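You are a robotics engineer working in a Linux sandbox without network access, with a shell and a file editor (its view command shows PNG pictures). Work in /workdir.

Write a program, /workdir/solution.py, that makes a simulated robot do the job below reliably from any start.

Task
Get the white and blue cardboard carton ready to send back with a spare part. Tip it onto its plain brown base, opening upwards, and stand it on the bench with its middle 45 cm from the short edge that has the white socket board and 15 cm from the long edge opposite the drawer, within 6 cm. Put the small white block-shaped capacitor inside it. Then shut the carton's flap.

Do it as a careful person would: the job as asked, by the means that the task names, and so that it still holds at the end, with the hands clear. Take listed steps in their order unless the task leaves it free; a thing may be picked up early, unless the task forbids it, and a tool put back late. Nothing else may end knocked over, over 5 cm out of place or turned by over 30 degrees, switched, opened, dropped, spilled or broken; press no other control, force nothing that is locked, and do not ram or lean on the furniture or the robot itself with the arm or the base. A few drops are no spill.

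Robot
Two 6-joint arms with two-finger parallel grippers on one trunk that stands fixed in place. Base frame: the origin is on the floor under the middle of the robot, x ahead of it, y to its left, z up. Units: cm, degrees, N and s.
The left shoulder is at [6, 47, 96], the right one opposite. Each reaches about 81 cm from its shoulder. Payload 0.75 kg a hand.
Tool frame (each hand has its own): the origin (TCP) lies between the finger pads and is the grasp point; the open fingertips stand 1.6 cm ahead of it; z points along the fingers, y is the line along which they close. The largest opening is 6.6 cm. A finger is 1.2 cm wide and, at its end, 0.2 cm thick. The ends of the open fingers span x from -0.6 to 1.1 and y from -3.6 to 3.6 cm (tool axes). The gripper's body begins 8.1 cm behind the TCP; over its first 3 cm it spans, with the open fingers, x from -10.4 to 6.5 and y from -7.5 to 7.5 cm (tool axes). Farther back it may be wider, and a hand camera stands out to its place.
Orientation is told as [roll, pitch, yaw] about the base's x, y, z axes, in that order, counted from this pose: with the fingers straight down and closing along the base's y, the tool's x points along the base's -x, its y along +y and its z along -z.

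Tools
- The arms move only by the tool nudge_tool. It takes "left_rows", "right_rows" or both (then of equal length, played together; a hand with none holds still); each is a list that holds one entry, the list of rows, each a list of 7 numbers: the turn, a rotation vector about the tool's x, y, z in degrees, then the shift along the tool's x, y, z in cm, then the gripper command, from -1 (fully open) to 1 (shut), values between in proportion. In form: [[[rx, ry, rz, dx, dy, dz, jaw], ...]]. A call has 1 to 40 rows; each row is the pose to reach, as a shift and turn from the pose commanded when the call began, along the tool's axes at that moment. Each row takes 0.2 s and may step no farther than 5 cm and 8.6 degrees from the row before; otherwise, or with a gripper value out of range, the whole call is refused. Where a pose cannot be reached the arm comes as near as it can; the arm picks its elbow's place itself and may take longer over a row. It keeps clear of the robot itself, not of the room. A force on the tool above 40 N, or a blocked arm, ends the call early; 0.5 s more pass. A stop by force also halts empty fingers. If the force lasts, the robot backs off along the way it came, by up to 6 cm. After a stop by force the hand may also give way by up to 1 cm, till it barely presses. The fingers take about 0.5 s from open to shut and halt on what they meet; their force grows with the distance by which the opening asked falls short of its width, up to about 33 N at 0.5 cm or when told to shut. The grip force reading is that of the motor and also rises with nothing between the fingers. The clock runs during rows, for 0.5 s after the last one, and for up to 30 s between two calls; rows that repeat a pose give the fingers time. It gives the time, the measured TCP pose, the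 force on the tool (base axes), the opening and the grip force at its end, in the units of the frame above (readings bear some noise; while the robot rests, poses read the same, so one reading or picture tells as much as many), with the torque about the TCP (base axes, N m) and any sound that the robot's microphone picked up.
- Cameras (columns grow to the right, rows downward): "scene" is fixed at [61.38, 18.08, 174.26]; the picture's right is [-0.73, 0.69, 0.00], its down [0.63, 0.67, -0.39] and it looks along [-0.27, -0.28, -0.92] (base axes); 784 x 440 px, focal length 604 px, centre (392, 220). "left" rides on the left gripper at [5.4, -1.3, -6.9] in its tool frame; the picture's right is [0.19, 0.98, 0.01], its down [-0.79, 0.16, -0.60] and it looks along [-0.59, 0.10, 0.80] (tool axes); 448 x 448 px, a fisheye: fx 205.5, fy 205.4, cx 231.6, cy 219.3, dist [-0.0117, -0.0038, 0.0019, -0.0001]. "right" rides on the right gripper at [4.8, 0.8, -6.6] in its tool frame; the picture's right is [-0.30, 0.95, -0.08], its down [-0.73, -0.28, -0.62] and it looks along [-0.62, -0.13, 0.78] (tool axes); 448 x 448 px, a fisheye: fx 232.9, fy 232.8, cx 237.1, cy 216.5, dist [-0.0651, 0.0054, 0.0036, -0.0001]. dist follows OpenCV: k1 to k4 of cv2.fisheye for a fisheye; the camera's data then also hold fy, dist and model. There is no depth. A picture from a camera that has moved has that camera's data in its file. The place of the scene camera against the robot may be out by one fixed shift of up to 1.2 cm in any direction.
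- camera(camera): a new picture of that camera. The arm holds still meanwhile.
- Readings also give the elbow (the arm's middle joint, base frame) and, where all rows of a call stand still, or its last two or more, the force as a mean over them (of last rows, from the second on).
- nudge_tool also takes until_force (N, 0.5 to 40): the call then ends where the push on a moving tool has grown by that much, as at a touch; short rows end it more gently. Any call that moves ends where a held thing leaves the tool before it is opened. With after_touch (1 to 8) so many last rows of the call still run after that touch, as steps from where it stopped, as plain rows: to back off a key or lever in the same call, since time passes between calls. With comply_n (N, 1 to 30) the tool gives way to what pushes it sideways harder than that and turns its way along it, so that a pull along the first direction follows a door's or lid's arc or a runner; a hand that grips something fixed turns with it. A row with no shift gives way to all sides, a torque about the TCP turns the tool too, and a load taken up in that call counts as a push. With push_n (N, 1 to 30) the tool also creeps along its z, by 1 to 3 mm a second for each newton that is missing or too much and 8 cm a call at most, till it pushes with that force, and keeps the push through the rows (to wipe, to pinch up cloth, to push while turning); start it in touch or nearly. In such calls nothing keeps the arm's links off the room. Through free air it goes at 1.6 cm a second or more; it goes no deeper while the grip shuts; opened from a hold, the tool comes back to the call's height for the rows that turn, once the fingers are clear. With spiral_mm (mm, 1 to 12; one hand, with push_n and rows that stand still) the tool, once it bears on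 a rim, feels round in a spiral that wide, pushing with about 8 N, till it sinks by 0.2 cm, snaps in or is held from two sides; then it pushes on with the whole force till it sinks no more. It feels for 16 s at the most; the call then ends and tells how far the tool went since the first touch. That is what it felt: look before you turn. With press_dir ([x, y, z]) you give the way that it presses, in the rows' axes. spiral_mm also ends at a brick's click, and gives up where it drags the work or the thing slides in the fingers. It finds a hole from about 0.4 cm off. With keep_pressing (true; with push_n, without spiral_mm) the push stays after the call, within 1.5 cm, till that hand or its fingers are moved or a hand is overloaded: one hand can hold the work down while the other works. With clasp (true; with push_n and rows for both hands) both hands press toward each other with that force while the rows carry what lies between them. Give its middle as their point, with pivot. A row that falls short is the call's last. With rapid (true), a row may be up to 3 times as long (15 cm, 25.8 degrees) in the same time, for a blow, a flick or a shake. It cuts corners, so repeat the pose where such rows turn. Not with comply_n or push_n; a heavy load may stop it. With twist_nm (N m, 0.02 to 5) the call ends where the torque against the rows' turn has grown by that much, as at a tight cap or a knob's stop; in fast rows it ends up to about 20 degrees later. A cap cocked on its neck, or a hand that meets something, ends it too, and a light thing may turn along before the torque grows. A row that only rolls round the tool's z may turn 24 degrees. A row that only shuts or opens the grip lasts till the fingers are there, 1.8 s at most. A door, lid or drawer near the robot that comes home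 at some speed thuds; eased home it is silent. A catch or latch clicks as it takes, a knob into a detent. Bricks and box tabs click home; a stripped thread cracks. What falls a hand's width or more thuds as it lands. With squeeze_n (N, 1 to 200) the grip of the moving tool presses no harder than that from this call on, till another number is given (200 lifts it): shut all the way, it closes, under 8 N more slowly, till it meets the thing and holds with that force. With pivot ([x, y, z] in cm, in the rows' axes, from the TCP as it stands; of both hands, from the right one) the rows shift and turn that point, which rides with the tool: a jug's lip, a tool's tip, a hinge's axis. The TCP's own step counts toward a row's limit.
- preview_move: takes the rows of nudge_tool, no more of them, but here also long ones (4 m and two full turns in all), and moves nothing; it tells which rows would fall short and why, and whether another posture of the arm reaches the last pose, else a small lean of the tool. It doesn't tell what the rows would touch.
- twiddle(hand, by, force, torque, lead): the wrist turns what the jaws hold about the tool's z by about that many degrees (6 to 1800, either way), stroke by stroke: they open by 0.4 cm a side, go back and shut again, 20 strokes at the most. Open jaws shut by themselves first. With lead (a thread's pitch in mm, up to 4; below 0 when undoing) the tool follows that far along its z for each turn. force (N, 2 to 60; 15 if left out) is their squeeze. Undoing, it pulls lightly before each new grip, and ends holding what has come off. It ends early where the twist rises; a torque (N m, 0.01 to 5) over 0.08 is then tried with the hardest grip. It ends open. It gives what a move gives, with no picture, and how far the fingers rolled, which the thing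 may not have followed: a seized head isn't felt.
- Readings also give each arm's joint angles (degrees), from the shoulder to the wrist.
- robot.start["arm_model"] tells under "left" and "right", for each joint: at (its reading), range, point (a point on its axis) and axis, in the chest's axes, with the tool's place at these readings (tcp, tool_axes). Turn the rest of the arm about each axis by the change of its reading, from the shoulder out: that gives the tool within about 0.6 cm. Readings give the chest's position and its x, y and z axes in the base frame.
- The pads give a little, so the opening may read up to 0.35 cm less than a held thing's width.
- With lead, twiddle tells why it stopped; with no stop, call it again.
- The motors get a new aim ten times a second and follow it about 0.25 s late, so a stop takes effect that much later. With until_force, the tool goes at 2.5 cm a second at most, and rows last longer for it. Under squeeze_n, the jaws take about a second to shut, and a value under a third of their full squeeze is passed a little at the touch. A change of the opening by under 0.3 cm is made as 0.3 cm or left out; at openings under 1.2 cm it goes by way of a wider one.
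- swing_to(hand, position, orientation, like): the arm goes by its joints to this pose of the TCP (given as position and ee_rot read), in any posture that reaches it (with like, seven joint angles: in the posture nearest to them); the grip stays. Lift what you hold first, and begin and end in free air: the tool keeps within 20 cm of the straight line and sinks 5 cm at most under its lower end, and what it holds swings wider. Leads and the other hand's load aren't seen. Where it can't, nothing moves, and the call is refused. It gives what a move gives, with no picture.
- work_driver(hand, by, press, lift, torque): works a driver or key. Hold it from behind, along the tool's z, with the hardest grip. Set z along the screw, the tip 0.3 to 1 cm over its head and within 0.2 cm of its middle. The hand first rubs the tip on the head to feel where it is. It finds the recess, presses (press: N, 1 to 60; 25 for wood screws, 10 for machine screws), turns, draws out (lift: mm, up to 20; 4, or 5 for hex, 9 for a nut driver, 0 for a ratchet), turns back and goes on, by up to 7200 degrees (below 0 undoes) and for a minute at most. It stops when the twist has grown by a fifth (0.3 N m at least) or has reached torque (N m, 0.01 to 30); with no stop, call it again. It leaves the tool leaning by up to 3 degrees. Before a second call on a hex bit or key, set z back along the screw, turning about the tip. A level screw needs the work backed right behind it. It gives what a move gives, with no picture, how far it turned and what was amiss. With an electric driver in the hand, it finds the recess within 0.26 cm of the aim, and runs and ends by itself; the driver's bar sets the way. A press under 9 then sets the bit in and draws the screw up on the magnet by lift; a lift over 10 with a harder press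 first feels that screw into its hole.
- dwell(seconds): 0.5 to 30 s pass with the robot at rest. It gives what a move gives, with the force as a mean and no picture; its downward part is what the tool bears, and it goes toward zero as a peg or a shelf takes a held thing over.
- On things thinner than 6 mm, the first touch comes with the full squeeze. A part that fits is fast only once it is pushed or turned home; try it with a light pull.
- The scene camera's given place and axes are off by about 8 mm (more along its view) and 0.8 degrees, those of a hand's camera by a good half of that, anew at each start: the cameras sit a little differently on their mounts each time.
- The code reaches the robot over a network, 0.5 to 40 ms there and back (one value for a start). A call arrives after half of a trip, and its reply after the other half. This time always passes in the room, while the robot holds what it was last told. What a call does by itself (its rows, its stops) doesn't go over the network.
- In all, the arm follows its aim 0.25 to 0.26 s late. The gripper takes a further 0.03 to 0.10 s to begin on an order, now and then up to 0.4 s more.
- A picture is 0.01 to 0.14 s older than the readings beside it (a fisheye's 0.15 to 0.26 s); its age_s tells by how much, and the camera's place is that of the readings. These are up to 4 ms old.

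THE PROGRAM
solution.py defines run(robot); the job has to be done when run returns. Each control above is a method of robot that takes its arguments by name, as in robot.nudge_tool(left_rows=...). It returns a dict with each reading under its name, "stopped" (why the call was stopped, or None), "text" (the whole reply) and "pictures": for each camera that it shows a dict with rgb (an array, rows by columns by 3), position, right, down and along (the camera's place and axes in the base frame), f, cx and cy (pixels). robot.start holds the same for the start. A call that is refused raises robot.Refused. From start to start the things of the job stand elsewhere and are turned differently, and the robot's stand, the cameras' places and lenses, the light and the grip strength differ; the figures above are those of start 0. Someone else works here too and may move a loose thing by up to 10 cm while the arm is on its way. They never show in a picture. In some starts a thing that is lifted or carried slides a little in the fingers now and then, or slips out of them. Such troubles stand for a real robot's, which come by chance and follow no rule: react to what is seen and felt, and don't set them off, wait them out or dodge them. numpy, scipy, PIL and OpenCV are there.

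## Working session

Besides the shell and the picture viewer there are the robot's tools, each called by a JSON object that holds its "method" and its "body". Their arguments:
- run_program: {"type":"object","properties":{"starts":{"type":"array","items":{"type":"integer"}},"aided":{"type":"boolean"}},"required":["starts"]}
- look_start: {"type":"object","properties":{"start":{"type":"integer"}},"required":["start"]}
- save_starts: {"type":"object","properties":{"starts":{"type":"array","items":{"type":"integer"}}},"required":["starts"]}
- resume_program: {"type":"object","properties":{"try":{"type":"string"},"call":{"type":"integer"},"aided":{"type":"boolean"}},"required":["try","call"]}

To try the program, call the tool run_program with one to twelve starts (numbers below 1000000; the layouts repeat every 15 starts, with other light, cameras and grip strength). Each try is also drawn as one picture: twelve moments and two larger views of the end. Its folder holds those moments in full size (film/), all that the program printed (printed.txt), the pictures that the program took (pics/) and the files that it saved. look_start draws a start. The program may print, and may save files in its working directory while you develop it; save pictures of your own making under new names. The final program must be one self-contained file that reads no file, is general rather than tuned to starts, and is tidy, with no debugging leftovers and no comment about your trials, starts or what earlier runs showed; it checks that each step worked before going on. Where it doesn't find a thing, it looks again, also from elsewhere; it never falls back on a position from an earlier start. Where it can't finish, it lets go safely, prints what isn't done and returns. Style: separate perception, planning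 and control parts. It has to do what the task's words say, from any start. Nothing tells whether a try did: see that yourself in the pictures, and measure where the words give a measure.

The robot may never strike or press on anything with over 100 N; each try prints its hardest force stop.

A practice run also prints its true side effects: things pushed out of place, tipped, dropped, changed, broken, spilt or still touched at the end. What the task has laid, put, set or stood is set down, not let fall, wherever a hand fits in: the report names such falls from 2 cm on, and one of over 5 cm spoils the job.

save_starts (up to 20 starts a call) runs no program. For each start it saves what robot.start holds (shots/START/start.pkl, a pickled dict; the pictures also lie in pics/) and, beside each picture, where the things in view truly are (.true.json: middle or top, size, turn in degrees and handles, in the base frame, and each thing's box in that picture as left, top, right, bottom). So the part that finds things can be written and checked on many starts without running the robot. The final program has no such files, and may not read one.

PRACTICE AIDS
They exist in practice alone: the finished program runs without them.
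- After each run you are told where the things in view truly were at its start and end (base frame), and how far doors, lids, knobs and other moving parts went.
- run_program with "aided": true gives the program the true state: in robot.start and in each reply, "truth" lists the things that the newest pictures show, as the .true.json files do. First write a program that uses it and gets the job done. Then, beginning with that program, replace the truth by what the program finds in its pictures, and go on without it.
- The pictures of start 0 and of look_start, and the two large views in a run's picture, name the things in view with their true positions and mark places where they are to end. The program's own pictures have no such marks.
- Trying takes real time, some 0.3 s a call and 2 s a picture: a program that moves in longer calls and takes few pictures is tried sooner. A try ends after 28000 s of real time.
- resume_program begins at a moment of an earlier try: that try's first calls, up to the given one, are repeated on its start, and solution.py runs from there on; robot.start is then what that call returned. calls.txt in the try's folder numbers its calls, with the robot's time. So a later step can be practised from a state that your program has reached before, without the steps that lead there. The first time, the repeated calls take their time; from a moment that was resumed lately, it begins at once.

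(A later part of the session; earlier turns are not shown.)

{"method": "run_program", "body": {"starts": [316,317,318,319,320,321,322,323,324,1008], "aided": true}}

```text
start 316: the program ran to its end; ended at 432 s after 241 calls; force stops 0; side effects: none; picture: runs/039_start316/film.png
truly, at the start (base frame, cm): torch carton middle [39.6, -40.2, 80.4], turned 80.0 degrees; bench back strip top [39.4, -78.4, 75.4], turned 95.0 degrees; fan capacitor middle [25.2, -38.1, 76.3], turned -47.0 degrees; torch carton top [40.2, -37.0, 80.4], turned 80.0 degrees; carton flap middle [38.0, -49.0, 76.5], turned to 80.3 degrees (shut 0.0, open 150.0); plastic cup middle [40.3, -24.1, 79.9], turned 131.0 degrees; insulating tape middle [51.4, -44.7, 76.4], turned 108.0 degrees; spirit pad tin middle [51.4, -55.2, 76.4], turned 86.0 degrees
truly, at the end (base frame, cm): torch carton middle [40.2, -56.8, 78.8], turned 21.0 degrees; bench back strip top [39.4, -78.4, 75.4], turned 95.0 degrees; carton flap middle [40.6, -56.7, 82.3], turned to -0.0 degrees (shut 0.0, open 150.0)
truly, parts that move: carton flap turns from 0 (shut) to 150 (open) degrees: 80.3 at the start, -0 to 116.9 on the way, -0 at the end; iron mains switch turns from -12 (shut) to 12 (open) degrees: -12 at the start, -12 to -12 on the way, -12 at the end
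Setback: the carton is not where it was seen.
Setback: dev tumble.
Setback: dev tumble.
Setback: dev tumble.
The carton stands packed and shut at its place.
real 502

start 317: the program ran to its end; ended at 577 s after 304 calls; force stops 0; side effects: none; picture: runs/039_start317/film.png
truly, at the start (base frame, cm): torch carton middle [47.4, 4.4, 79.7], turned 135.0 degrees; bench back strip top [80.0, -31.6, 76.3], turned 135.0 degrees; fan capacitor middle [42.2, -7.0, 77.2], turned -131.0 degrees; torch carton top [47.4, 4.4, 76.5], turned 135.0 degrees; carton flap middle [51.4, 0.4, 88.7], turned to 97.8 degrees (shut 0.0, open 150.0); plastic cup middle [42.7, 15.2, 80.8], turned 164.0 degrees
truly, at the end (base frame, cm): torch carton middle [66.4, -17.8, 79.7], turned 134.0 degrees; bench back strip top [80.0, -31.6, 76.3], turned 135.0 degrees; fan capacitor middle [66.9, -18.9, 77.4], turned 52.0 degrees; torch carton top [66.4, -17.8, 76.5], turned 134.0 degrees; carton flap middle [66.1, -17.5, 83.2], turned to -0.0 degrees (shut 0.0, open 150.0)
truly, parts that move: carton flap turns from 0 (shut) to 150 (open) degrees: 97.8 at the start, -0 to 116.9 on the way, -0 at the end; iron mains switch turns from -12 (shut) to 12 (open) degrees: -12 at the start, -12 to -12 on the way, -12 at the end
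Setback: dev tumble.
Setback: dev tumble.
Setback: dev tumble.
Setback: stopped in row 10 (right hand): the held thing left the tool; the commanded pose is now the measured one.
The carton stands packed and shut at its place.
real 626

start 318: the program ran to its end; ended at 664 s after 347 calls; force stops 0; side effects: none; picture: runs/039_start318/film.png
truly, at the start (base frame, cm): torch carton middle [54.7, -3.6, 80.8], turned 119.0 degrees; bench back strip top [81.4, -34.5, 75.4], turned 136.0 degrees; fan capacitor middle [50.2, -14.9, 76.3], turned 18.0 degrees; torch carton top [53.2, -0.8, 80.3], turned 119.0 degrees; carton flap middle [59.2, -11.7, 78.2], turned to 77.2 degrees (shut 0.0, open 150.0); plastic cup middle [48.2, 8.4, 79.9], turned 79.0 degrees
truly, at the end (base frame, cm): torch carton middle [67.3, -21.1, 78.8], turned 135.0 degrees; bench back strip top [81.4, -34.5, 75.4], turned 136.0 degrees; fan capacitor middle [67.9, -21.2, 78.2], turned 121.0 degrees; carton flap middle [67.0, -20.8, 82.3], turned to -0.0 degrees (shut 0.0, open 150.0)
truly, parts that move: carton flap turns from 0 (shut) to 150 (open) degrees: 77.2 at the start, -0 to 111.6 on the way, -0 at the end; iron mains switch turns from -12 (shut) to 12 (open) degrees: -12 at the start, -12 to -12 on the way, -12 at the end
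Setback: the carton is not where it was seen.
Setback: dev tumble.
Setback: dev tumble.
Setback: dev tumble.
Setback: stopped in row 18 (right hand): the held thing left the tool; the commanded pose is now the measured one.
The carton stands packed and shut at its place.
real 721

start 319: the program ran to its end; ended at 466 s after 239 calls; force stops 0; side effects: none; picture: runs/039_start319/film.png
truly, at the start (base frame, cm): torch carton middle [36.3, 9.5, 80.3], turned 91.0 degrees; bench back strip top [34.9, -39.1, 76.9], turned 91.0 degrees; fan capacitor middle [26.6, 3.4, 77.8], turned 108.0 degrees; torch carton top [36.3, 9.5, 77.1], turned 91.0 degrees; carton flap middle [36.4, 3.7, 89.2], turned to 98.8 degrees (shut 0.0, open 150.0); plastic cup middle [40.0, 19.3, 81.4], turned 89.0 degrees
truly, at the end (base frame, cm): torch carton middle [35.4, -16.7, 80.3], turned 79.0 degrees; bench back strip top [34.9, -39.1, 76.9], turned 91.0 degrees; fan capacitor middle [35.1, -17.1, 78.0], turned -101.0 degrees; torch carton top [35.4, -16.7, 77.1], turned 79.0 degrees; carton flap middle [35.5, -16.2, 83.8], turned to -0.0 degrees (shut 0.0, open 150.0)
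truly, parts that move: carton flap turns from 0 (shut) to 150 (open) degrees: 98.8 at the start, -0 to 118.8 on the way, -0 at the end; iron mains switch turns from -12 (shut) to 12 (open) degrees: -12 at the start, -12 to -12 on the way, -12 at the end
Setback: dev tumble.
Setback: dev tumble.
Setback: dev tumble.
The carton stands packed and shut at its place.
real 522

start 320: the program ran to its end; ended at 517 s after 268 calls; force stops 0; side effects: none; picture: runs/039_start320/film.png
truly, at the start (base frame, cm): torch carton middle [52.3, -2.5, 81.9], turned 138.0 degrees; bench back strip top [80.5, -36.0, 76.6], turned 134.0 degrees; fan capacitor middle [45.8, -15.4, 77.5], turned -31.0 degrees; torch carton top [49.9, -0.3, 81.6], turned 138.0 degrees; carton flap middle [59.0, -8.6, 79.1], turned to 75.2 degrees (shut 0.0, open 150.0)
truly, at the end (base frame, cm): torch carton middle [64.3, -19.8, 80.0], turned 120.0 degrees; bench back strip top [80.5, -36.0, 76.6], turned 134.0 degrees; fan capacitor middle [67.0, -21.1, 77.7], turned 138.0 degrees; torch carton top [64.3, -19.8, 76.8], turned 120.0 degrees; carton flap middle [64.1, -19.4, 83.5], turned to -0.0 degrees (shut 0.0, open 150.0)
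truly, parts that move: carton flap turns from 0 (shut) to 150 (open) degrees: 75.2 at the start, -0 to 116.1 on the way, -0 at the end; iron mains switch turns from -12 (shut) to 12 (open) degrees: -12 at the start, -12 to -12 on the way, -12 at the end
Setback: dev tumble.
Setback: dev tumble.
Setback: the capacitor is not where it was seen.
Setback: dev tumble.
The carton stands packed and shut at its place.
real 562

start 321: the program ran to its end; ended at 533 s after 268 calls; force stops 0; side effects: none; picture: runs/039_start321/film.png
truly, at the start (base frame, cm): torch carton middle [45.6, -8.2, 82.7], turned 10.0 degrees; bench back strip top [46.3, -49.1, 76.8], turned 96.0 degrees; fan capacitor middle [36.6, -11.5, 77.7], turned 134.0 degrees; carton flap middle [46.0, -17.2, 77.8], turned to 90.4 degrees (shut 0.0, open 150.0); plastic cup middle [45.5, 8.5, 81.3], turned 127.0 degrees
truly, at the end (base frame, cm): torch carton middle [46.5, -26.4, 80.2], turned 96.0 degrees; bench back strip top [46.3, -49.1, 76.8], turned 96.0 degrees; fan capacitor middle [47.2, -28.1, 78.1], turned 94.0 degrees; torch carton top [46.5, -26.4, 76.9], turned 96.0 degrees; carton flap middle [46.5, -25.9, 83.7], turned to -0.0 degrees (shut 0.0, open 150.0)
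truly, parts that move: carton flap turns from 0 (shut) to 150 (open) degrees: 90.4 at the start, -0 to 114 on the way, -0 at the end; iron mains switch turns from -12 (shut) to 12 (open) degrees: -12 at the start, -12 to -12 on the way, -12 at the end
Setback: dev tumble.
Setback: the capacitor is not where it was seen.
Setback: stopped in row 10 (right hand): the held thing left the tool; the commanded pose is now the measured one.
Setback: dev tumble.
Setback: dev tumble.
The carton stands packed and shut at its place.
real 611

start 322: the program ran to its end; ended at 393 s after 230 calls; force stops 0; side effects: none; picture: runs/039_start322/film.png
truly, at the start (base frame, cm): torch carton middle [38.8, -32.1, 80.2], turned 94.0 degrees; bench back strip top [39.6, -80.8, 76.8], turned 94.0 degrees; fan capacitor middle [41.3, -43.2, 77.7], turned -160.0 degrees; torch carton top [38.8, -32.1, 76.9], turned 94.0 degrees; carton flap middle [39.2, -37.9, 89.1], turned to 98.3 degrees (shut 0.0, open 150.0); plastic cup middle [36.3, -20.0, 81.3], turned 39.0 degrees; top left small parts cabinet drawer middle [23.2, 89.9, 114.2], slid to 0.0 (shut 0.0, open 12.5); top second small parts cabinet drawer middle [32.8, 90.5, 114.2], slid to 0.0 (shut 0.0, open 12.5)
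truly, at the end (base frame, cm): torch carton middle [38.8, -59.4, 80.2], turned 34.0 degrees; bench back strip top [39.6, -80.8, 76.8], turned 94.0 degrees; carton flap middle [39.2, -59.2, 83.7], turned to -0.0 degrees (shut 0.0, open 150.0); top left small parts cabinet drawer middle [23.2, 89.9, 114.2], slid to 0.0 (shut 0.0, open 12.5)
truly, parts that move: carton flap turns from 0 (shut) to 150 (open) degrees: 98.3 at the start, -0 to 112.6 on the way, -0 at the end; top left small parts cabinet drawer slides from 0 (shut) to 125 (open) mm: 0 at the start, 0 to 0 on the way, 0 at the end; top second small parts cabinet drawer slides from 0 (shut) to 125 (open) mm: 0 at the start, 0 to 0 on the way, 0 at the end; iron mains switch turns from -12 (shut) to 12 (open) degrees: -12 at the start, -12 to -12 on the way, -12 at the end
Setback: dev tumble.
Setback: dev tumble.
Setback: dev tumble.
The carton stands packed and shut at its place.
real 454

start 323: the program ran to its end; ended at 573 s after 291 calls; force stops 0; side effects: none; picture: runs/039_start323/film.png
truly, at the start (base frame, cm): torch carton middle [46.4, 1.8, 78.5], turned 135.0 degrees; bench back strip top [79.0, -34.2, 75.1], turned 135.0 degrees; fan capacitor middle [47.4, -8.4, 76.0], turned 23.0 degrees; torch carton top [46.4, 1.8, 75.2], turned 135.0 degrees; carton flap middle [49.9, -1.8, 87.5], turned to 90.8 degrees (shut 0.0, open 150.0); plastic cup middle [38.8, 9.8, 79.6], turned 110.0 degrees
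truly, at the end (base frame, cm): torch carton middle [65.2, -20.4, 78.5], turned 135.0 degrees; bench back strip top [79.0, -34.2, 75.1], turned 135.0 degrees; fan capacitor middle [66.6, -21.4, 76.4], turned 143.0 degrees; torch carton top [65.2, -20.4, 75.2], turned 135.0 degrees; carton flap middle [64.9, -20.1, 82.0], turned to -0.0 degrees (shut 0.0, open 150.0)
truly, parts that move: carton flap turns from 0 (shut) to 150 (open) degrees: 90.8 at the start, -0 to 112.3 on the way, -0 at the end; iron mains switch turns from -12 (shut) to 12 (open) degrees: -12 at the start, -12 to -12 on the way, -12 at the end
Setback: dev tumble.
Setback: dev tumble.
Setback: dev tumble.
The carton stands packed and shut at its place.
real 671

start 324: the program ran to its end; ended at 639 s after 320 calls; force stops 0; side effects: none; picture: runs/039_start324/film.png
truly, at the start (base frame, cm): torch carton middle [56.2, -3.1, 80.1], turned 133.0 degrees; bench back strip top [82.5, -31.4, 75.1], turned 136.0 degrees; fan capacitor middle [42.0, -5.6, 76.0], turned -169.0 degrees; torch carton top [53.9, -0.7, 80.1], turned 133.0 degrees; carton flap middle [62.3, -9.6, 76.1], turned to 81.0 degrees (shut 0.0, open 150.0); plastic cup middle [46.8, 10.2, 79.6], turned 118.0 degrees
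truly, at the end (base frame, cm): torch carton middle [68.3, -17.9, 78.5], turned 137.0 degrees; bench back strip top [82.5, -31.4, 75.1], turned 136.0 degrees; fan capacitor middle [68.5, -18.9, 77.9], turned 160.0 degrees; torch carton top [68.3, -17.9, 75.2], turned 137.0 degrees; carton flap middle [68.0, -17.6, 82.0], turned to -0.0 degrees (shut 0.0, open 150.0)
truly, parts that move: carton flap turns from 0 (shut) to 150 (open) degrees: 81 at the start, -0 to 110.6 on the way, -0 at the end; iron mains switch turns from -12 (shut) to 12 (open) degrees: -12 at the start, -12 to -12 on the way, -12 at the end
Setback: dev tumble.
Setback: stopped in row 4 (right hand): the held thing left the tool; the commanded pose is now the measured one.
Setback: dev tumble.
Setback: dev tumble.
The carton stands packed and shut at its place.
real 714

start 1008: the program ran to its end; ended at 508 s after 263 calls; force stops 0; side effects: none; picture: runs/039_start1008/film.png
truly, at the start (base frame, cm): torch carton middle [54.1, -3.6, 81.2], turned 123.0 degrees; bench back strip top [81.4, -34.5, 75.6], turned 136.0 degrees; fan capacitor middle [50.1, -14.8, 76.5], turned 17.0 degrees; torch carton top [52.4, -0.9, 80.5], turned 123.0 degrees; carton flap middle [59.3, -11.7, 78.4], turned to 86.4 degrees (shut 0.0, open 150.0); plastic cup middle [48.2, 8.4, 80.1], turned 79.0 degrees
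truly, at the end (base frame, cm): torch carton middle [64.9, -20.3, 79.0], turned 136.0 degrees; bench back strip top [81.4, -34.5, 75.6], turned 136.0 degrees; fan capacitor middle [66.5, -20.8, 76.6], turned -54.0 degrees; torch carton top [64.9, -20.3, 75.7], turned 136.0 degrees; carton flap middle [64.6, -20.0, 82.5], turned to -0.0 degrees (shut 0.0, open 150.0)
truly, parts that move: carton flap turns from 0 (shut) to 150 (open) degrees: 86.4 at the start, -0 to 113.2 on the way, -0 at the end; iron mains switch turns from -12 (shut) to 12 (open) degrees: -12 at the start, -12 to -12 on the way, -12 at the end
Setback: the carton is not where it was seen.
Setback: dev tumble.
Setback: dev tumble.
Setback: dev tumble.
The carton stands packed and shut at its place.
real 566
```

```bash
cd /workdir && ls && ls src && cat build.sh mk.sh && cat src/z_extra.txt | head -40; ls z_extra* src/z_extra*
```

```text
__pycache__
build.sh
cand.pkl
capdev.py
capset
dev.py
e1.py
ed.py
exp
exp.py
mk.sh
mont.py
pics
res_check.pkl
res_survey,search.pkl
runs
safe_027.py
safe_036.py
shots
show.py
sol.py
sol_034.py
solution.py
src
start0
sumr.sh
t1.py
t10.py
t11.py
t12.py
t13.py
t15.py
t16.py
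t17.py
t18.py
t19.py
t2.py
t20.py
t21.py
t22.py
t23.py
t24.py
t25.py
t26.py
t27.py
t28.py
t29.py
t3.py
t30.py
t31.py
t32.py
t33.py
t34.py
t35.py
t36.py
t4.py
t40.py
t41.py
t42.py
t43.py
t44.py
t45.py
t46.py
t47.py
t48.py
t49.py
t5.py
t50.py
t51.py
t6.py
t7.py
t8.py
t9.py
tab.py
tr.sh
v
z_extra.base
z_extra.slip
a_model.py
b_carton.py
c_bench.py
d_capacitor.py
e_plan.py
f_control.py
g_job.py
z_dev.py
z_extra.tumble
z_extra.txt
#!/bin/bash
cat /workdir/src/[a-y]_*.py > /workdir/sol.py
#!/bin/bash
cd /workdir; ./build.sh; cat sol.py src/z_dev.py > solution.py; python -c "import solution"
_USE_TRUTH = False; _TUMBLES = [3]
def _true_cap(scene):
    c = _TH['fan capacitor']; h = c['foot_top_z'][1] - c['foot_top_z'][0]
    rest = CAPACITOR_RESTS[0 if c['tilt'] < 30 else 1 if c['tilt'] > 150 else 2 if h < 3 else 3]
    p = np.array(c['centre']) + scene.carton.centre - _true().centre
    p[2] = scene.height + np.abs(rest[2, :3]) @ CAPACITOR_HALF
    return shift(p) @ turn(Z, c['yaw']) @ rest
_take = Job.take_capacitor
def _tumble(s):
    arm, load = _take(s)
    if not _TUMBLES[0]: return arm, load
    _TUMBLES[0] -= 1; sc = s.scene
    rng = np.random.default_rng(int(abs(sc.carton.centre[0]) * 1e4) + _TUMBLES[0])
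    spots = apply(sc.bench, rng.uniform([24, 10, 5.0], [36, 15, 6.5], (400, 3)))
    poses = shift(spots) @ turn(Z, rng.uniform(0, 360, 400)) @ leaning(0.0, rng.choice([-1, 1], 400) * rng.uniform(66, 76, 400), 0.0)
    cost = penalty(clearance(sc.distance, poses, arm.model.hand_balls(5.0)), 1.0, 2.0)
    plan = choose(sc, arm.model, np.eye(4), Options(cost, poses[:, None]), 5.0)
    print('  tumble cost', plan.cost)
    s.travel(arm, plan.path[0], loaded=True); s.put_back = None
    arm.grip(5.5); arm.glide([raised(backed(arm.pose, 3.0), 3.0)])
    _, view = s.eyes.check_carton(sc, s.hover_over(sc.lookouts[0], 28.0)); s.eyes.seek_capacitor(sc, view); sc.capacitor = None
    raise Setback('dev tumble')
Job.take_capacitor = _tumble
if _USE_TRUTH:
    _seek = Eyes.seek_capacitor
    def _seek2(scene, view):
        _seek(scene, view)
        if _TUMBLES[0] < 3 and not scene.filled: scene.capacitor = _true_cap(scene)
    Eyes.seek_capacitor = staticmethod(_seek2)
    _chk = Eyes.check_capacitor
    def check_capacitor(s, scene, arm):
        global CAPACITOR_RESTS, CERTAIN_SCORE
        keep = CAPACITOR_RESTS
        if _TUMBLES[0] < 3: CAPACITOR_RESTS = [max(keep, key=lambda r: r[2, :3] @ scene.capacitor[2, :3])]; CERTAIN_SCORE = 0.45
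        try: return _chk(s, scene, arm)
        finally: CAPACITOR_RESTS = keep; CERTAIN_SCORE = 1.0
    Eyes.check_capacitor = check_capacitor
Job.MOST_STEPS = 14
src/z_extra.tumble
src/z_extra.txt
z_extra.base
z_extra.slip
```

```bash
cd /workdir && ./build.sh; wc -l sol.py; awk 'length>120' sol.py | head; sed -n 1,420p sol.py
```

```text
2225 sol.py
"""Stand the carton on its place on the bench, put the capacitor in and shut the flap.

Lengths are in cm and angles in degrees. Poses are 4x4 matrices; most helpers take stacks of them.
All places are told as the scene camera sees them, and each arm learns from its own camera how its
readings differ from that.
"""
from collections import namedtuple
from contextlib import suppress
from dataclasses import dataclass, replace
from itertools import product

import cv2
import numpy as np
from scipy import ndimage
from scipy.spatial.transform import Rotation


# ======================================================================================
# Geometry
# ======================================================================================

X, Y, Z = np.eye(3)


def norm(vectors):
    return np.sqrt(np.einsum("...i,...i->...", vectors, vectors))


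def unit(vectors):
    return vectors / (norm(vectors)[..., None] + 1e-12)


def ramp(value, zero, one):
    return np.clip((value - zero) / (one - zero), 0.0, 1.0)


def shift(offset):
    offset = np.asarray(offset, float)
    pose = np.tile(np.eye(4), offset.shape[:-1] + (1, 1))
    pose[..., :3, 3] = offset
    return pose


def turn(axis, angle=1.0):
    """The turn about an axis through the origin; without an angle, `axis` is a rotation vector."""
    vector = np.asarray(angle, float)[..., None] * axis
    pose = shift(np.zeros(vector.shape))
    matrices = Rotation.from_rotvec(vector.reshape(-1, 3), degrees=True).as_matrix()
    pose[..., :3, :3] = matrices.reshape(vector.shape[:-1] + (3, 3))
    return pose


def inverse(pose):
    return np.linalg.inv(pose)


def origin(pose):
    return pose[..., :3, 3]


def apply(pose, points):
    """Points (n, 3) of a pose's own frame, told in the outer frame."""
    return points @ np.swapaxes(pose[..., :3, :3], -1, -2) + pose[..., None, :3, 3]


def nudged(pose, rotation_vector, offset):
    """The pose turned about its own origin and shifted, both in the outer frame's axes."""
    return shift(origin(pose) + offset) @ turn(rotation_vector) @ shift(-origin(pose)) @ pose


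def difference(start, end):
    """The rotation vector and the offset with which `nudged` takes start to end."""
    matrices = end[..., :3, :3] @ np.swapaxes(start[..., :3, :3], -1, -2)
    vectors = Rotation.from_matrix(matrices.reshape(-1, 3, 3)).as_rotvec(degrees=True)
    return vectors.reshape(matrices.shape[:-1]), origin(end) - origin(start)


def blend(start, end, fraction):
    rotation_vector, offset = difference(start, end)
    return nudged(start, rotation_vector * fraction, offset * fraction)


def backed(pose, distance):
    """The tool pose drawn back along its fingers."""
    return pose @ shift(np.multiply.outer(distance, -Z))


def raised(pose, height):
    return shift(np.multiply.outer(height, Z)) @ pose


def angle_between(first, second):
    return np.degrees(np.arccos(np.clip(np.sum(first * second, -1), -1.0, 1.0)))


def combinations(*choices):
    """One array per argument, together running through all combinations."""
    return np.array(list(product(*choices)), float).T


def box_distance(points, low, high):
    """Distance of points from an axis-aligned box, negative inside."""
    beyond = np.maximum(low - points, points - high)
    return norm(np.maximum(beyond, 0.0)) + np.minimum(beyond.max(-1), 0.0)


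def meets_balls(rays, centres, radii):
    """Whether rays from the origin meet any of the balls."""
    return (rays @ centres.T > np.sqrt(norm(centres) ** 2 - radii ** 2)).any(-1)


def box_corners(half):
    return np.array(list(product((-1, 1), repeat=3))) * half


# ======================================================================================
# What the things and the robot are like
# ======================================================================================

GOAL = np.array([45.0, 15.0, 0.0])      # from the socket board's edge, from the front edge
SOCKET_BOARD = (np.array([-5.0, 29.0]), np.array([10.0, 70.0]))     # the part of the bench that it takes up
USUAL_BENCH_HEIGHT = 76.0               # only seeds the search in the first picture

CARTON_HALF = np.array([5.0, 8.0, 3.45])
HINGE = np.array([-5.0, 0.0, 3.5])
FLAP_LENGTH = 10.0
CAPACITOR_HALF = np.array([1.82, 1.18, 0.9])        # x runs with the print on its top
CAPACITOR_LEAD = np.array([[-3.5, -0.6, 0.0], [-3.2, 0.6, 0.0]])

OTHER, TEAL, WHITE, BROWN = range(4)

# A flat piece of card. In the carton's frame x runs from the hinge to the front wall and z from
# the base to the opening; pieces on the flap are told from the hinge, as they lie when it is shut.
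Panel = namedtuple("Panel", "on_flap low high paint_below paint_above")
PANELS = [Panel(on_flap, np.array(low), np.array(high), below, above) for on_flap, low, high, below, above in (
    (False, (-4.9, -7.9, -3.35), (4.9, 7.9, -3.35), BROWN, BROWN),    # base
    (False, (4.9, -7.9, -3.35), (4.9, 7.9, 3.45), TEAL, WHITE),       # front wall
    (False, (-4.9, -7.9, -3.35), (-4.9, 7.9, 3.45), TEAL, TEAL),      # hinge wall
    (False, (-4.9, -7.9, -3.35), (4.9, -7.9, 3.45), TEAL, TEAL),      # end wall
    (False, (-4.9, 7.9, -3.35), (4.9, 7.9, 3.45), TEAL, TEAL),        # end wall
    (True, (0.0, -8.0, 0.0), (10.0, 4.4, 0.0), TEAL, WHITE),          # flap, printed part
    (True, (0.0, 4.4, 0.0), (10.0, 8.0, 0.0), TEAL, TEAL),            # flap, coloured band
    (True, (9.6, -7.2, -1.5), (9.6, 7.2, 0.0), TEAL, TEAL),           # tuck lip
    (True, (10.0, -1.1, 0.0), (10.9, 1.1, 0.0), TEAL, TEAL),          # pull tab
    (True, (1.9, -0.7, 0.01), (8.3, 1.7, 0.01), TEAL, BROWN),         # red emblem, roughly
)]
PAINTS = np.array([paint for panel in PANELS for paint in panel[3:]] + [OTHER])


@dataclass(frozen=True)
class Carton:
    pose: np.ndarray
    flap: float

    @property
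    def centre(self):
        return origin(self.pose)

    @property
    def flap_pose(self):
        return self.pose @ shift(HINGE) @ turn(-Y, self.flap)

    @property
    def tilt(self):
        return angle_between(self.pose[..., :3, 2], Z)

    @property
    def lean(self):
        """By how many degrees, about two axes, the carton is off lying flat on one of its faces."""
        upward = self.pose[2, :3]
        return np.degrees(np.delete(upward, np.argmax(np.abs(upward))))

    @property
    def stands_askew(self):
        return 3.0 < self.tilt < 45.0

    @property
    def corners(self):
        tips = np.array([[FLAP_LENGTH, -CARTON_HALF[1], 0.0], [FLAP_LENGTH, CARTON_HALF[1], 0.0]])
        return np.concatenate([apply(self.pose, box_corners(CARTON_HALF)), apply(self.flap_pose, tips)], -2)

    def distance(self, points):
        """Distance of points from the nearest card."""
        seen_from = [apply(inverse(pose), points) for pose in (self.pose, self.flap_pose)]
        nearest = np.inf
        for panel in PANELS:
            local = seen_from[panel.on_flap]
            nearest = np.minimum(nearest, norm(local - np.clip(local, panel.low, panel.high)))
        return nearest

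    def trace(self, eye, rays):
        """The face (an index into PAINTS, -1 for none) that each ray meets first, and how far off."""
        face = np.full(rays.shape[:-1], -1)
        depth = np.full(rays.shape[:-1], np.inf)
        seen_from = [((eye - origin(pose)) @ pose[:3, :3], rays @ pose[:3, :3])
                     for pose in (self.pose, self.flap_pose)]
        for index, panel in enumerate(PANELS):
            start, way = seen_from[panel.on_flap]
            normal = int(np.argmin(panel.high - panel.low))
            reach = (panel.low[normal] - start[normal]) / (way[..., normal] + 1e-12)
            hit = (reach > 0) & (reach < depth)
            for axis in {0, 1, 2} - {normal}:
                at = start[axis] + reach * way[..., axis]
                hit &= (at >= panel.low[axis]) & (at <= panel.high[axis])
            face[hit] = 2 * index + (start[normal] > panel.low[normal])
            depth[hit] = reach[hit]
        return face, depth


def capacitor_corners(pose):
    return apply(pose, box_corners(CAPACITOR_HALF))


def capacitor_distance(points):
    """Distance from the capacitor's body of points in its own frame."""
    return box_distance(points, -CAPACITOR_HALF, CAPACITOR_HALF)


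POINTING_DOWN = turn(Y, 180.0)
FULL_OPENING = 6.6
FINGERTIP = np.array([0.35, 0.0, 1.6])
# Balls that fill one finger: z, the x of each ball, the distance from the pad's plane, radius.
FINGER_BALLS = ((1.35, (0.0, 0.7), 0.15, 0.3), (0.6, (-0.2, 0.85), 0.42, 0.42), (-0.3, (-0.5, 1.0), 0.68, 0.55),
                (-1.4, (-0.75, 1.15), 1.0, 0.75), (-2.7, (-1.05, 1.25), 1.4, 1.0), (-4.1, (-1.35, 1.7), 1.68, 1.2),
                (-5.5, (-1.55, 1.95), 1.75, 1.2), (-7.0, (-1.1, 1.1), 1.75, 1.2))
# Balls (x, y, z, radius) that fill the fingers' rail, the motor, the side bracket and the wrist.
BODY_BALLS = [(x, y, -8.9, 1.4) for x in (-1.0, 1.0) for y in np.linspace(-6.4, 6.4, 7)] + [
    (-1.2, 0.0, -12.5, 3.5), (-0.8, 0.0, -16.0, 3.6), (-6.0, 0.0, -12.7, 1.8), (-9.5, 0.0, -12.0, 3.1),
    (0.0, 0.0, -20.0, 4.2)]
BRACKET_FOOT = np.array([1.0, 0.0, -9.5])
TRUNK_PLATE = (np.array([-19.0, -61.0, 79.0]), np.array([19.0, 61.0, 83.5]))


class ArmModel:
    """Kinematics and shape of one arm. Postures are six joint angles, signed as for the right arm."""

    LOW = np.array([-170.0, -100.0, 11.3, -175.0, 0.0, -175.0])
    HIGH = np.array([170.0, 70.0, 172.0, 175.0, 126.0, 175.0])
    UPPER_ARM = np.array([6.0, 0.0, 30.0])
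    FOREARM = 30.0
    HAND = 19.97
    REACH = 57.7        # of the wrist; with a straighter elbow the joints' friction alone trips the force stop
    PARKED = np.array([0.0, -42.0, 100.0, 0.0, 112.0, 0.0])

    def __init__(self, side, shoulder, camera_mount):
        self.side = side
        self.shoulder = shoulder
        self.camera_mount = camera_mount
        self.misreading = (np.zeros(3), np.zeros(3))    # the nudge from the tool's read pose to its seen pose

    def as_seen(self, read_pose):
        return nudged(read_pose, *self.misreading)

    def as_read(self, seen_pose):
        return nudged(seen_pose, -self.misreading[0], -self.misreading[1])

    def posture(self, readings):
        angles = np.delete(np.array(readings[self.side + "_joint angles"], float), 2)
        return angles * ((-1, 1, 1, -1, 1, -1) if self.side == "left" else 1)

    def links(self, posture):
        """Poses of the elbow and of the tool."""
        joint = np.moveaxis(posture, -1, 0)
        elbow = shift(self.shoulder) @ turn(Z, joint[0]) @ turn(Y, joint[1]) @ shift(self.UPPER_ARM)
        wrist = elbow @ turn(Y, joint[2]) @ shift(self.FOREARM * Z) @ turn(Z, joint[3]) @ turn(Y, joint[4])
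        return elbow, wrist @ turn(Z, joint[5]) @ shift(self.HAND * Z)

    def tool_pose(self, posture):
        return self.links(posture)[1]

    def solve(self, tool):
        """The posture for a tool pose, and the reach that is left over (below 0: out of reach)."""
        wrist = origin(backed(tool, self.HAND)) - self.shoulder
        span, upper, fore = norm(wrist), norm(self.UPPER_ARM), self.FOREARM
        bend = np.arccos(np.clip((span ** 2 - upper ** 2 - fore ** 2) / (2 * upper * fore), -1, 1))
        lean = (np.arctan2(norm(wrist[..., :2]), wrist[..., 2])
                - np.arctan2(fore * np.sin(bend), upper + fore * np.cos(bend)))
        heading = np.arctan2(wrist[..., 1], wrist[..., 0])
        crank = np.arctan2(self.UPPER_ARM[0], self.UPPER_ARM[2])
        rest = turn(Y, -np.degrees(lean + bend)) @ turn(Z, -np.degrees(heading)) @ tool
        angles = (heading, lean - crank, bend + crank, np.arctan2(rest[..., 1, 2], rest[..., 0, 2]),
                  np.arccos(np.clip(rest[..., 2, 2], -1, 1)), np.arctan2(rest[..., 2, 1], -rest[..., 2, 0]))
        return np.degrees(np.stack(angles, -1)), self.REACH - span

    def within_reach(self, tool):
        """The tool pose, leant about the fingertips as far as it takes to bring the wrist within reach."""
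        for _ in range(12):
            lack = -self.solve(tool)[1]
            if lack < 0.05:
                break
            tip = apply(tool, FINGERTIP[None])[0]
            axis = unit(np.cross(tool[:3, 2], tip - self.shoulder))
            tool = shift(tip) @ turn(axis, min(2.7 * lack, 8.0)) @ shift(-tip) @ tool
        return tool

    def hand_balls(self, opening):
        """Centres (tool frame) and radii of balls that fill the hand, from the fingertips back."""
        balls = [(x, sign * (opening / 2 + out), z, radius)
                 for z, xs, out, radius in FINGER_BALLS for x in xs for sign in (-1, 1)]
        camera = origin(backed(self.camera_mount, 1.2))
        bracket = [(*(camera + part * (BRACKET_FOOT - camera)), 1.3) for part in (0.66, 0.33)]
        balls = np.array(balls + BODY_BALLS + bracket + [(*camera, 1.5)])
        return balls[:, :3], balls[:, 3]

    def arm_balls(self, posture):
        """Centres and radii of balls that fill the upper arm and the forearm."""
        elbow, tool = self.links(posture)
        elbow, wrist = origin(elbow), origin(backed(tool, self.HAND))
        centres = [start + (end - start) * fraction for start, end in ((self.shoulder, elbow), (elbow, wrist))
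                   for fraction in np.linspace(0.2, 1.0, 6)]
        return np.stack(centres, -2), np.full(len(centres), 4.2)


# ======================================================================================
# Perception: pictures
# ======================================================================================

def camera_pose(picture):
    pose = shift(picture["position"])
    axes = np.column_stack([picture["right"], picture["down"], picture["along"]])
    pose[:3, :3] = Rotation.from_matrix(axes).as_matrix()
    return pose


def blurred(image, sigma):
    return cv2.GaussianBlur(image.astype(np.float32), (0, 0), sigma)


def sample(image, pixels, outside=0.0):
    """The image's values at an array (rows, columns, 2) of pixel positions."""
    pixels = np.clip(pixels, -1e4, 1e4).astype(np.float32)
    return cv2.remap(image, pixels[..., 0], pixels[..., 1], cv2.INTER_LINEAR, borderValue=outside)


def disc(radius):
    return cv2.getStructuringElement(cv2.MORPH_ELLIPSE, (2 * radius + 1, 2 * radius + 1))


def opened(mask, radius):
    return cv2.morphologyEx(mask.astype(np.uint8), cv2.MORPH_OPEN, disc(radius)) > 0


def closed(mask, radius):
    return cv2.morphologyEx(mask.astype(np.uint8), cv2.MORPH_CLOSE, disc(radius)) > 0


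def grown(mask, radius):
    return cv2.dilate(mask.astype(np.uint8), disc(radius)) > 0


class View:
    """A picture with its lens and pose. Colours are scaled so that the bench top is about (1, 1, 1);
    `focus` is a point on it, if one is known."""

    FISHEYE_FIELD = 64.0

    def __init__(self, picture, focus=None, pose=None):
        self.pose = camera_pose(picture) if pose is None else pose
        self.focal = np.array([picture["f"], picture.get("fy", picture["f"])], float)
        self.middle = np.array([picture["cx"], picture["cy"]], float) - 0.5
        self.is_close = picture.get("model") == "fisheye"       # as the hands' cameras are
        self.distortion = np.array(picture["dist"], float) if self.is_close else None
        self.coarseness = 2.5 if self.is_close else 1.0         # close-ups show the model's flaws larger
        rgb = np.asarray(picture["rgb"], np.float32)
        self.blind = np.zeros(rgb.shape[:2], np.float32)
        if self.is_close:
            self.hide(lambda rays: angle_between(rays, self.pose[:3, 2]) > self.FISHEYE_FIELD)
        nearby = True if focus is None else norm(self.on_level(self.pixel_grid(1), focus[2]) - focus) < 25
        self.clipped = (rgb.max(2) > 251).astype(np.float32)
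        self.colour = rgb / self._bench_colour(rgb, nearby)
        self.paint = self._paint_likelihoods(blurred(rgb[..., 0], 0.6) < 245)

    @staticmethod
    def _bench_colour(rgb, nearby):
        smooth = blurred(rgb, 1.5)
        darkest, brightest = smooth.min(2), smooth.max(2)
        bright = (darkest > 0.6 * np.percentile(darkest, 98)) & (darkest > 0.6 * brightest)
        if (bright & nearby).sum() > 1000:
            bright &= nearby
        if not bright.any():
            return np.full(3, 200.0, np.float32)
        grain = blurred(np.abs(rgb - smooth).mean(2), 3.0)
        speckled = bright & (grain >= np.percentile(grain[bright], 40))
        unclipped = speckled & (rgb.max(2) < 250)
        tint = np.median(unit(rgb[unclipped if unclipped.sum() > 300 else speckled] + 1.0), 0)
        return (tint / tint.mean() * np.median(smooth[speckled].mean(1))).astype(np.float32)

    def _paint_likelihoods(self, red_is_true):
        red, green, blue = cv2.split(blurred(self.colour, 0.6))
        brightest = np.maximum(np.maximum(red, green), blue)
        darkest = np.minimum(np.minimum(red, green), blue)
        washed_out = ramp(darkest, 0.65, 0.85) * red_is_true        # glare pales the colours
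        teal = ramp((np.minimum(green, blue) - red) / (brightest + 0.03) * (1 + 0.8 * washed_out), 0.12, 0.36)
        teal *= ramp(green / (blue + 0.01), 0.6, 0.75)
        brown = ramp((red - blue) / (brightest + 0.03), 0.2, 0.38)
        white = np.maximum(ramp(darkest, 0.9, 1.15), self.clipped) * ramp(darkest / (brightest + 0.01), 0.6, 0.75)
        return np.dstack([1 - teal, teal, white, brown]).astype(np.float32)

    def _mask(self, test):
        return cv2.resize(test(self.rays(self.pixel_grid(4))).astype(np.float32), self.blind.shape[::-1])

    def hide(self, test):
        self.blind = np.maximum(self.blind, self._mask(test))

    def hide_behind(self, centres, radii, doubt):
        """Marks as blind what the robot covers; it fills these balls, give or take `doubt`."""
        def covered(margin):
            return self._mask(lambda rays: meets_balls(rays, offsets[apart], np.maximum(radii[apart] + margin, 0)))

        offsets = centres - self.eye
        apart = norm(offsets) > radii + doubt
        dark = (blurred(self.colour, 1.0).max(2) < 0.6) & (self.paint[..., TEAL] < 0.5)
        dark = cv2.dilate(dark.astype(np.float32), np.ones((7, 7), np.uint8))
        self.blind = np.maximum.reduce([self.blind, covered(-doubt), covered(doubt) * dark])

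    @property
    def eye(self):
        return origin(self.pose)

    def sees(self, pixels):
```

```bash
cd /workdir && cp z_extra.base src/z_extra.txt && ./build.sh && cp sol.py solution.py && python -c "import solution" && cp sol.py safe_040.py && grep -n "open(\|pickle\|truth" solution.py; tail -5 solution.py
```

```text
def run(robot):
    undone = Job(robot).do()
    print("Not done: " + "; ".join(undone) + "." if undone else "The carton stands packed and shut at its place.")
```

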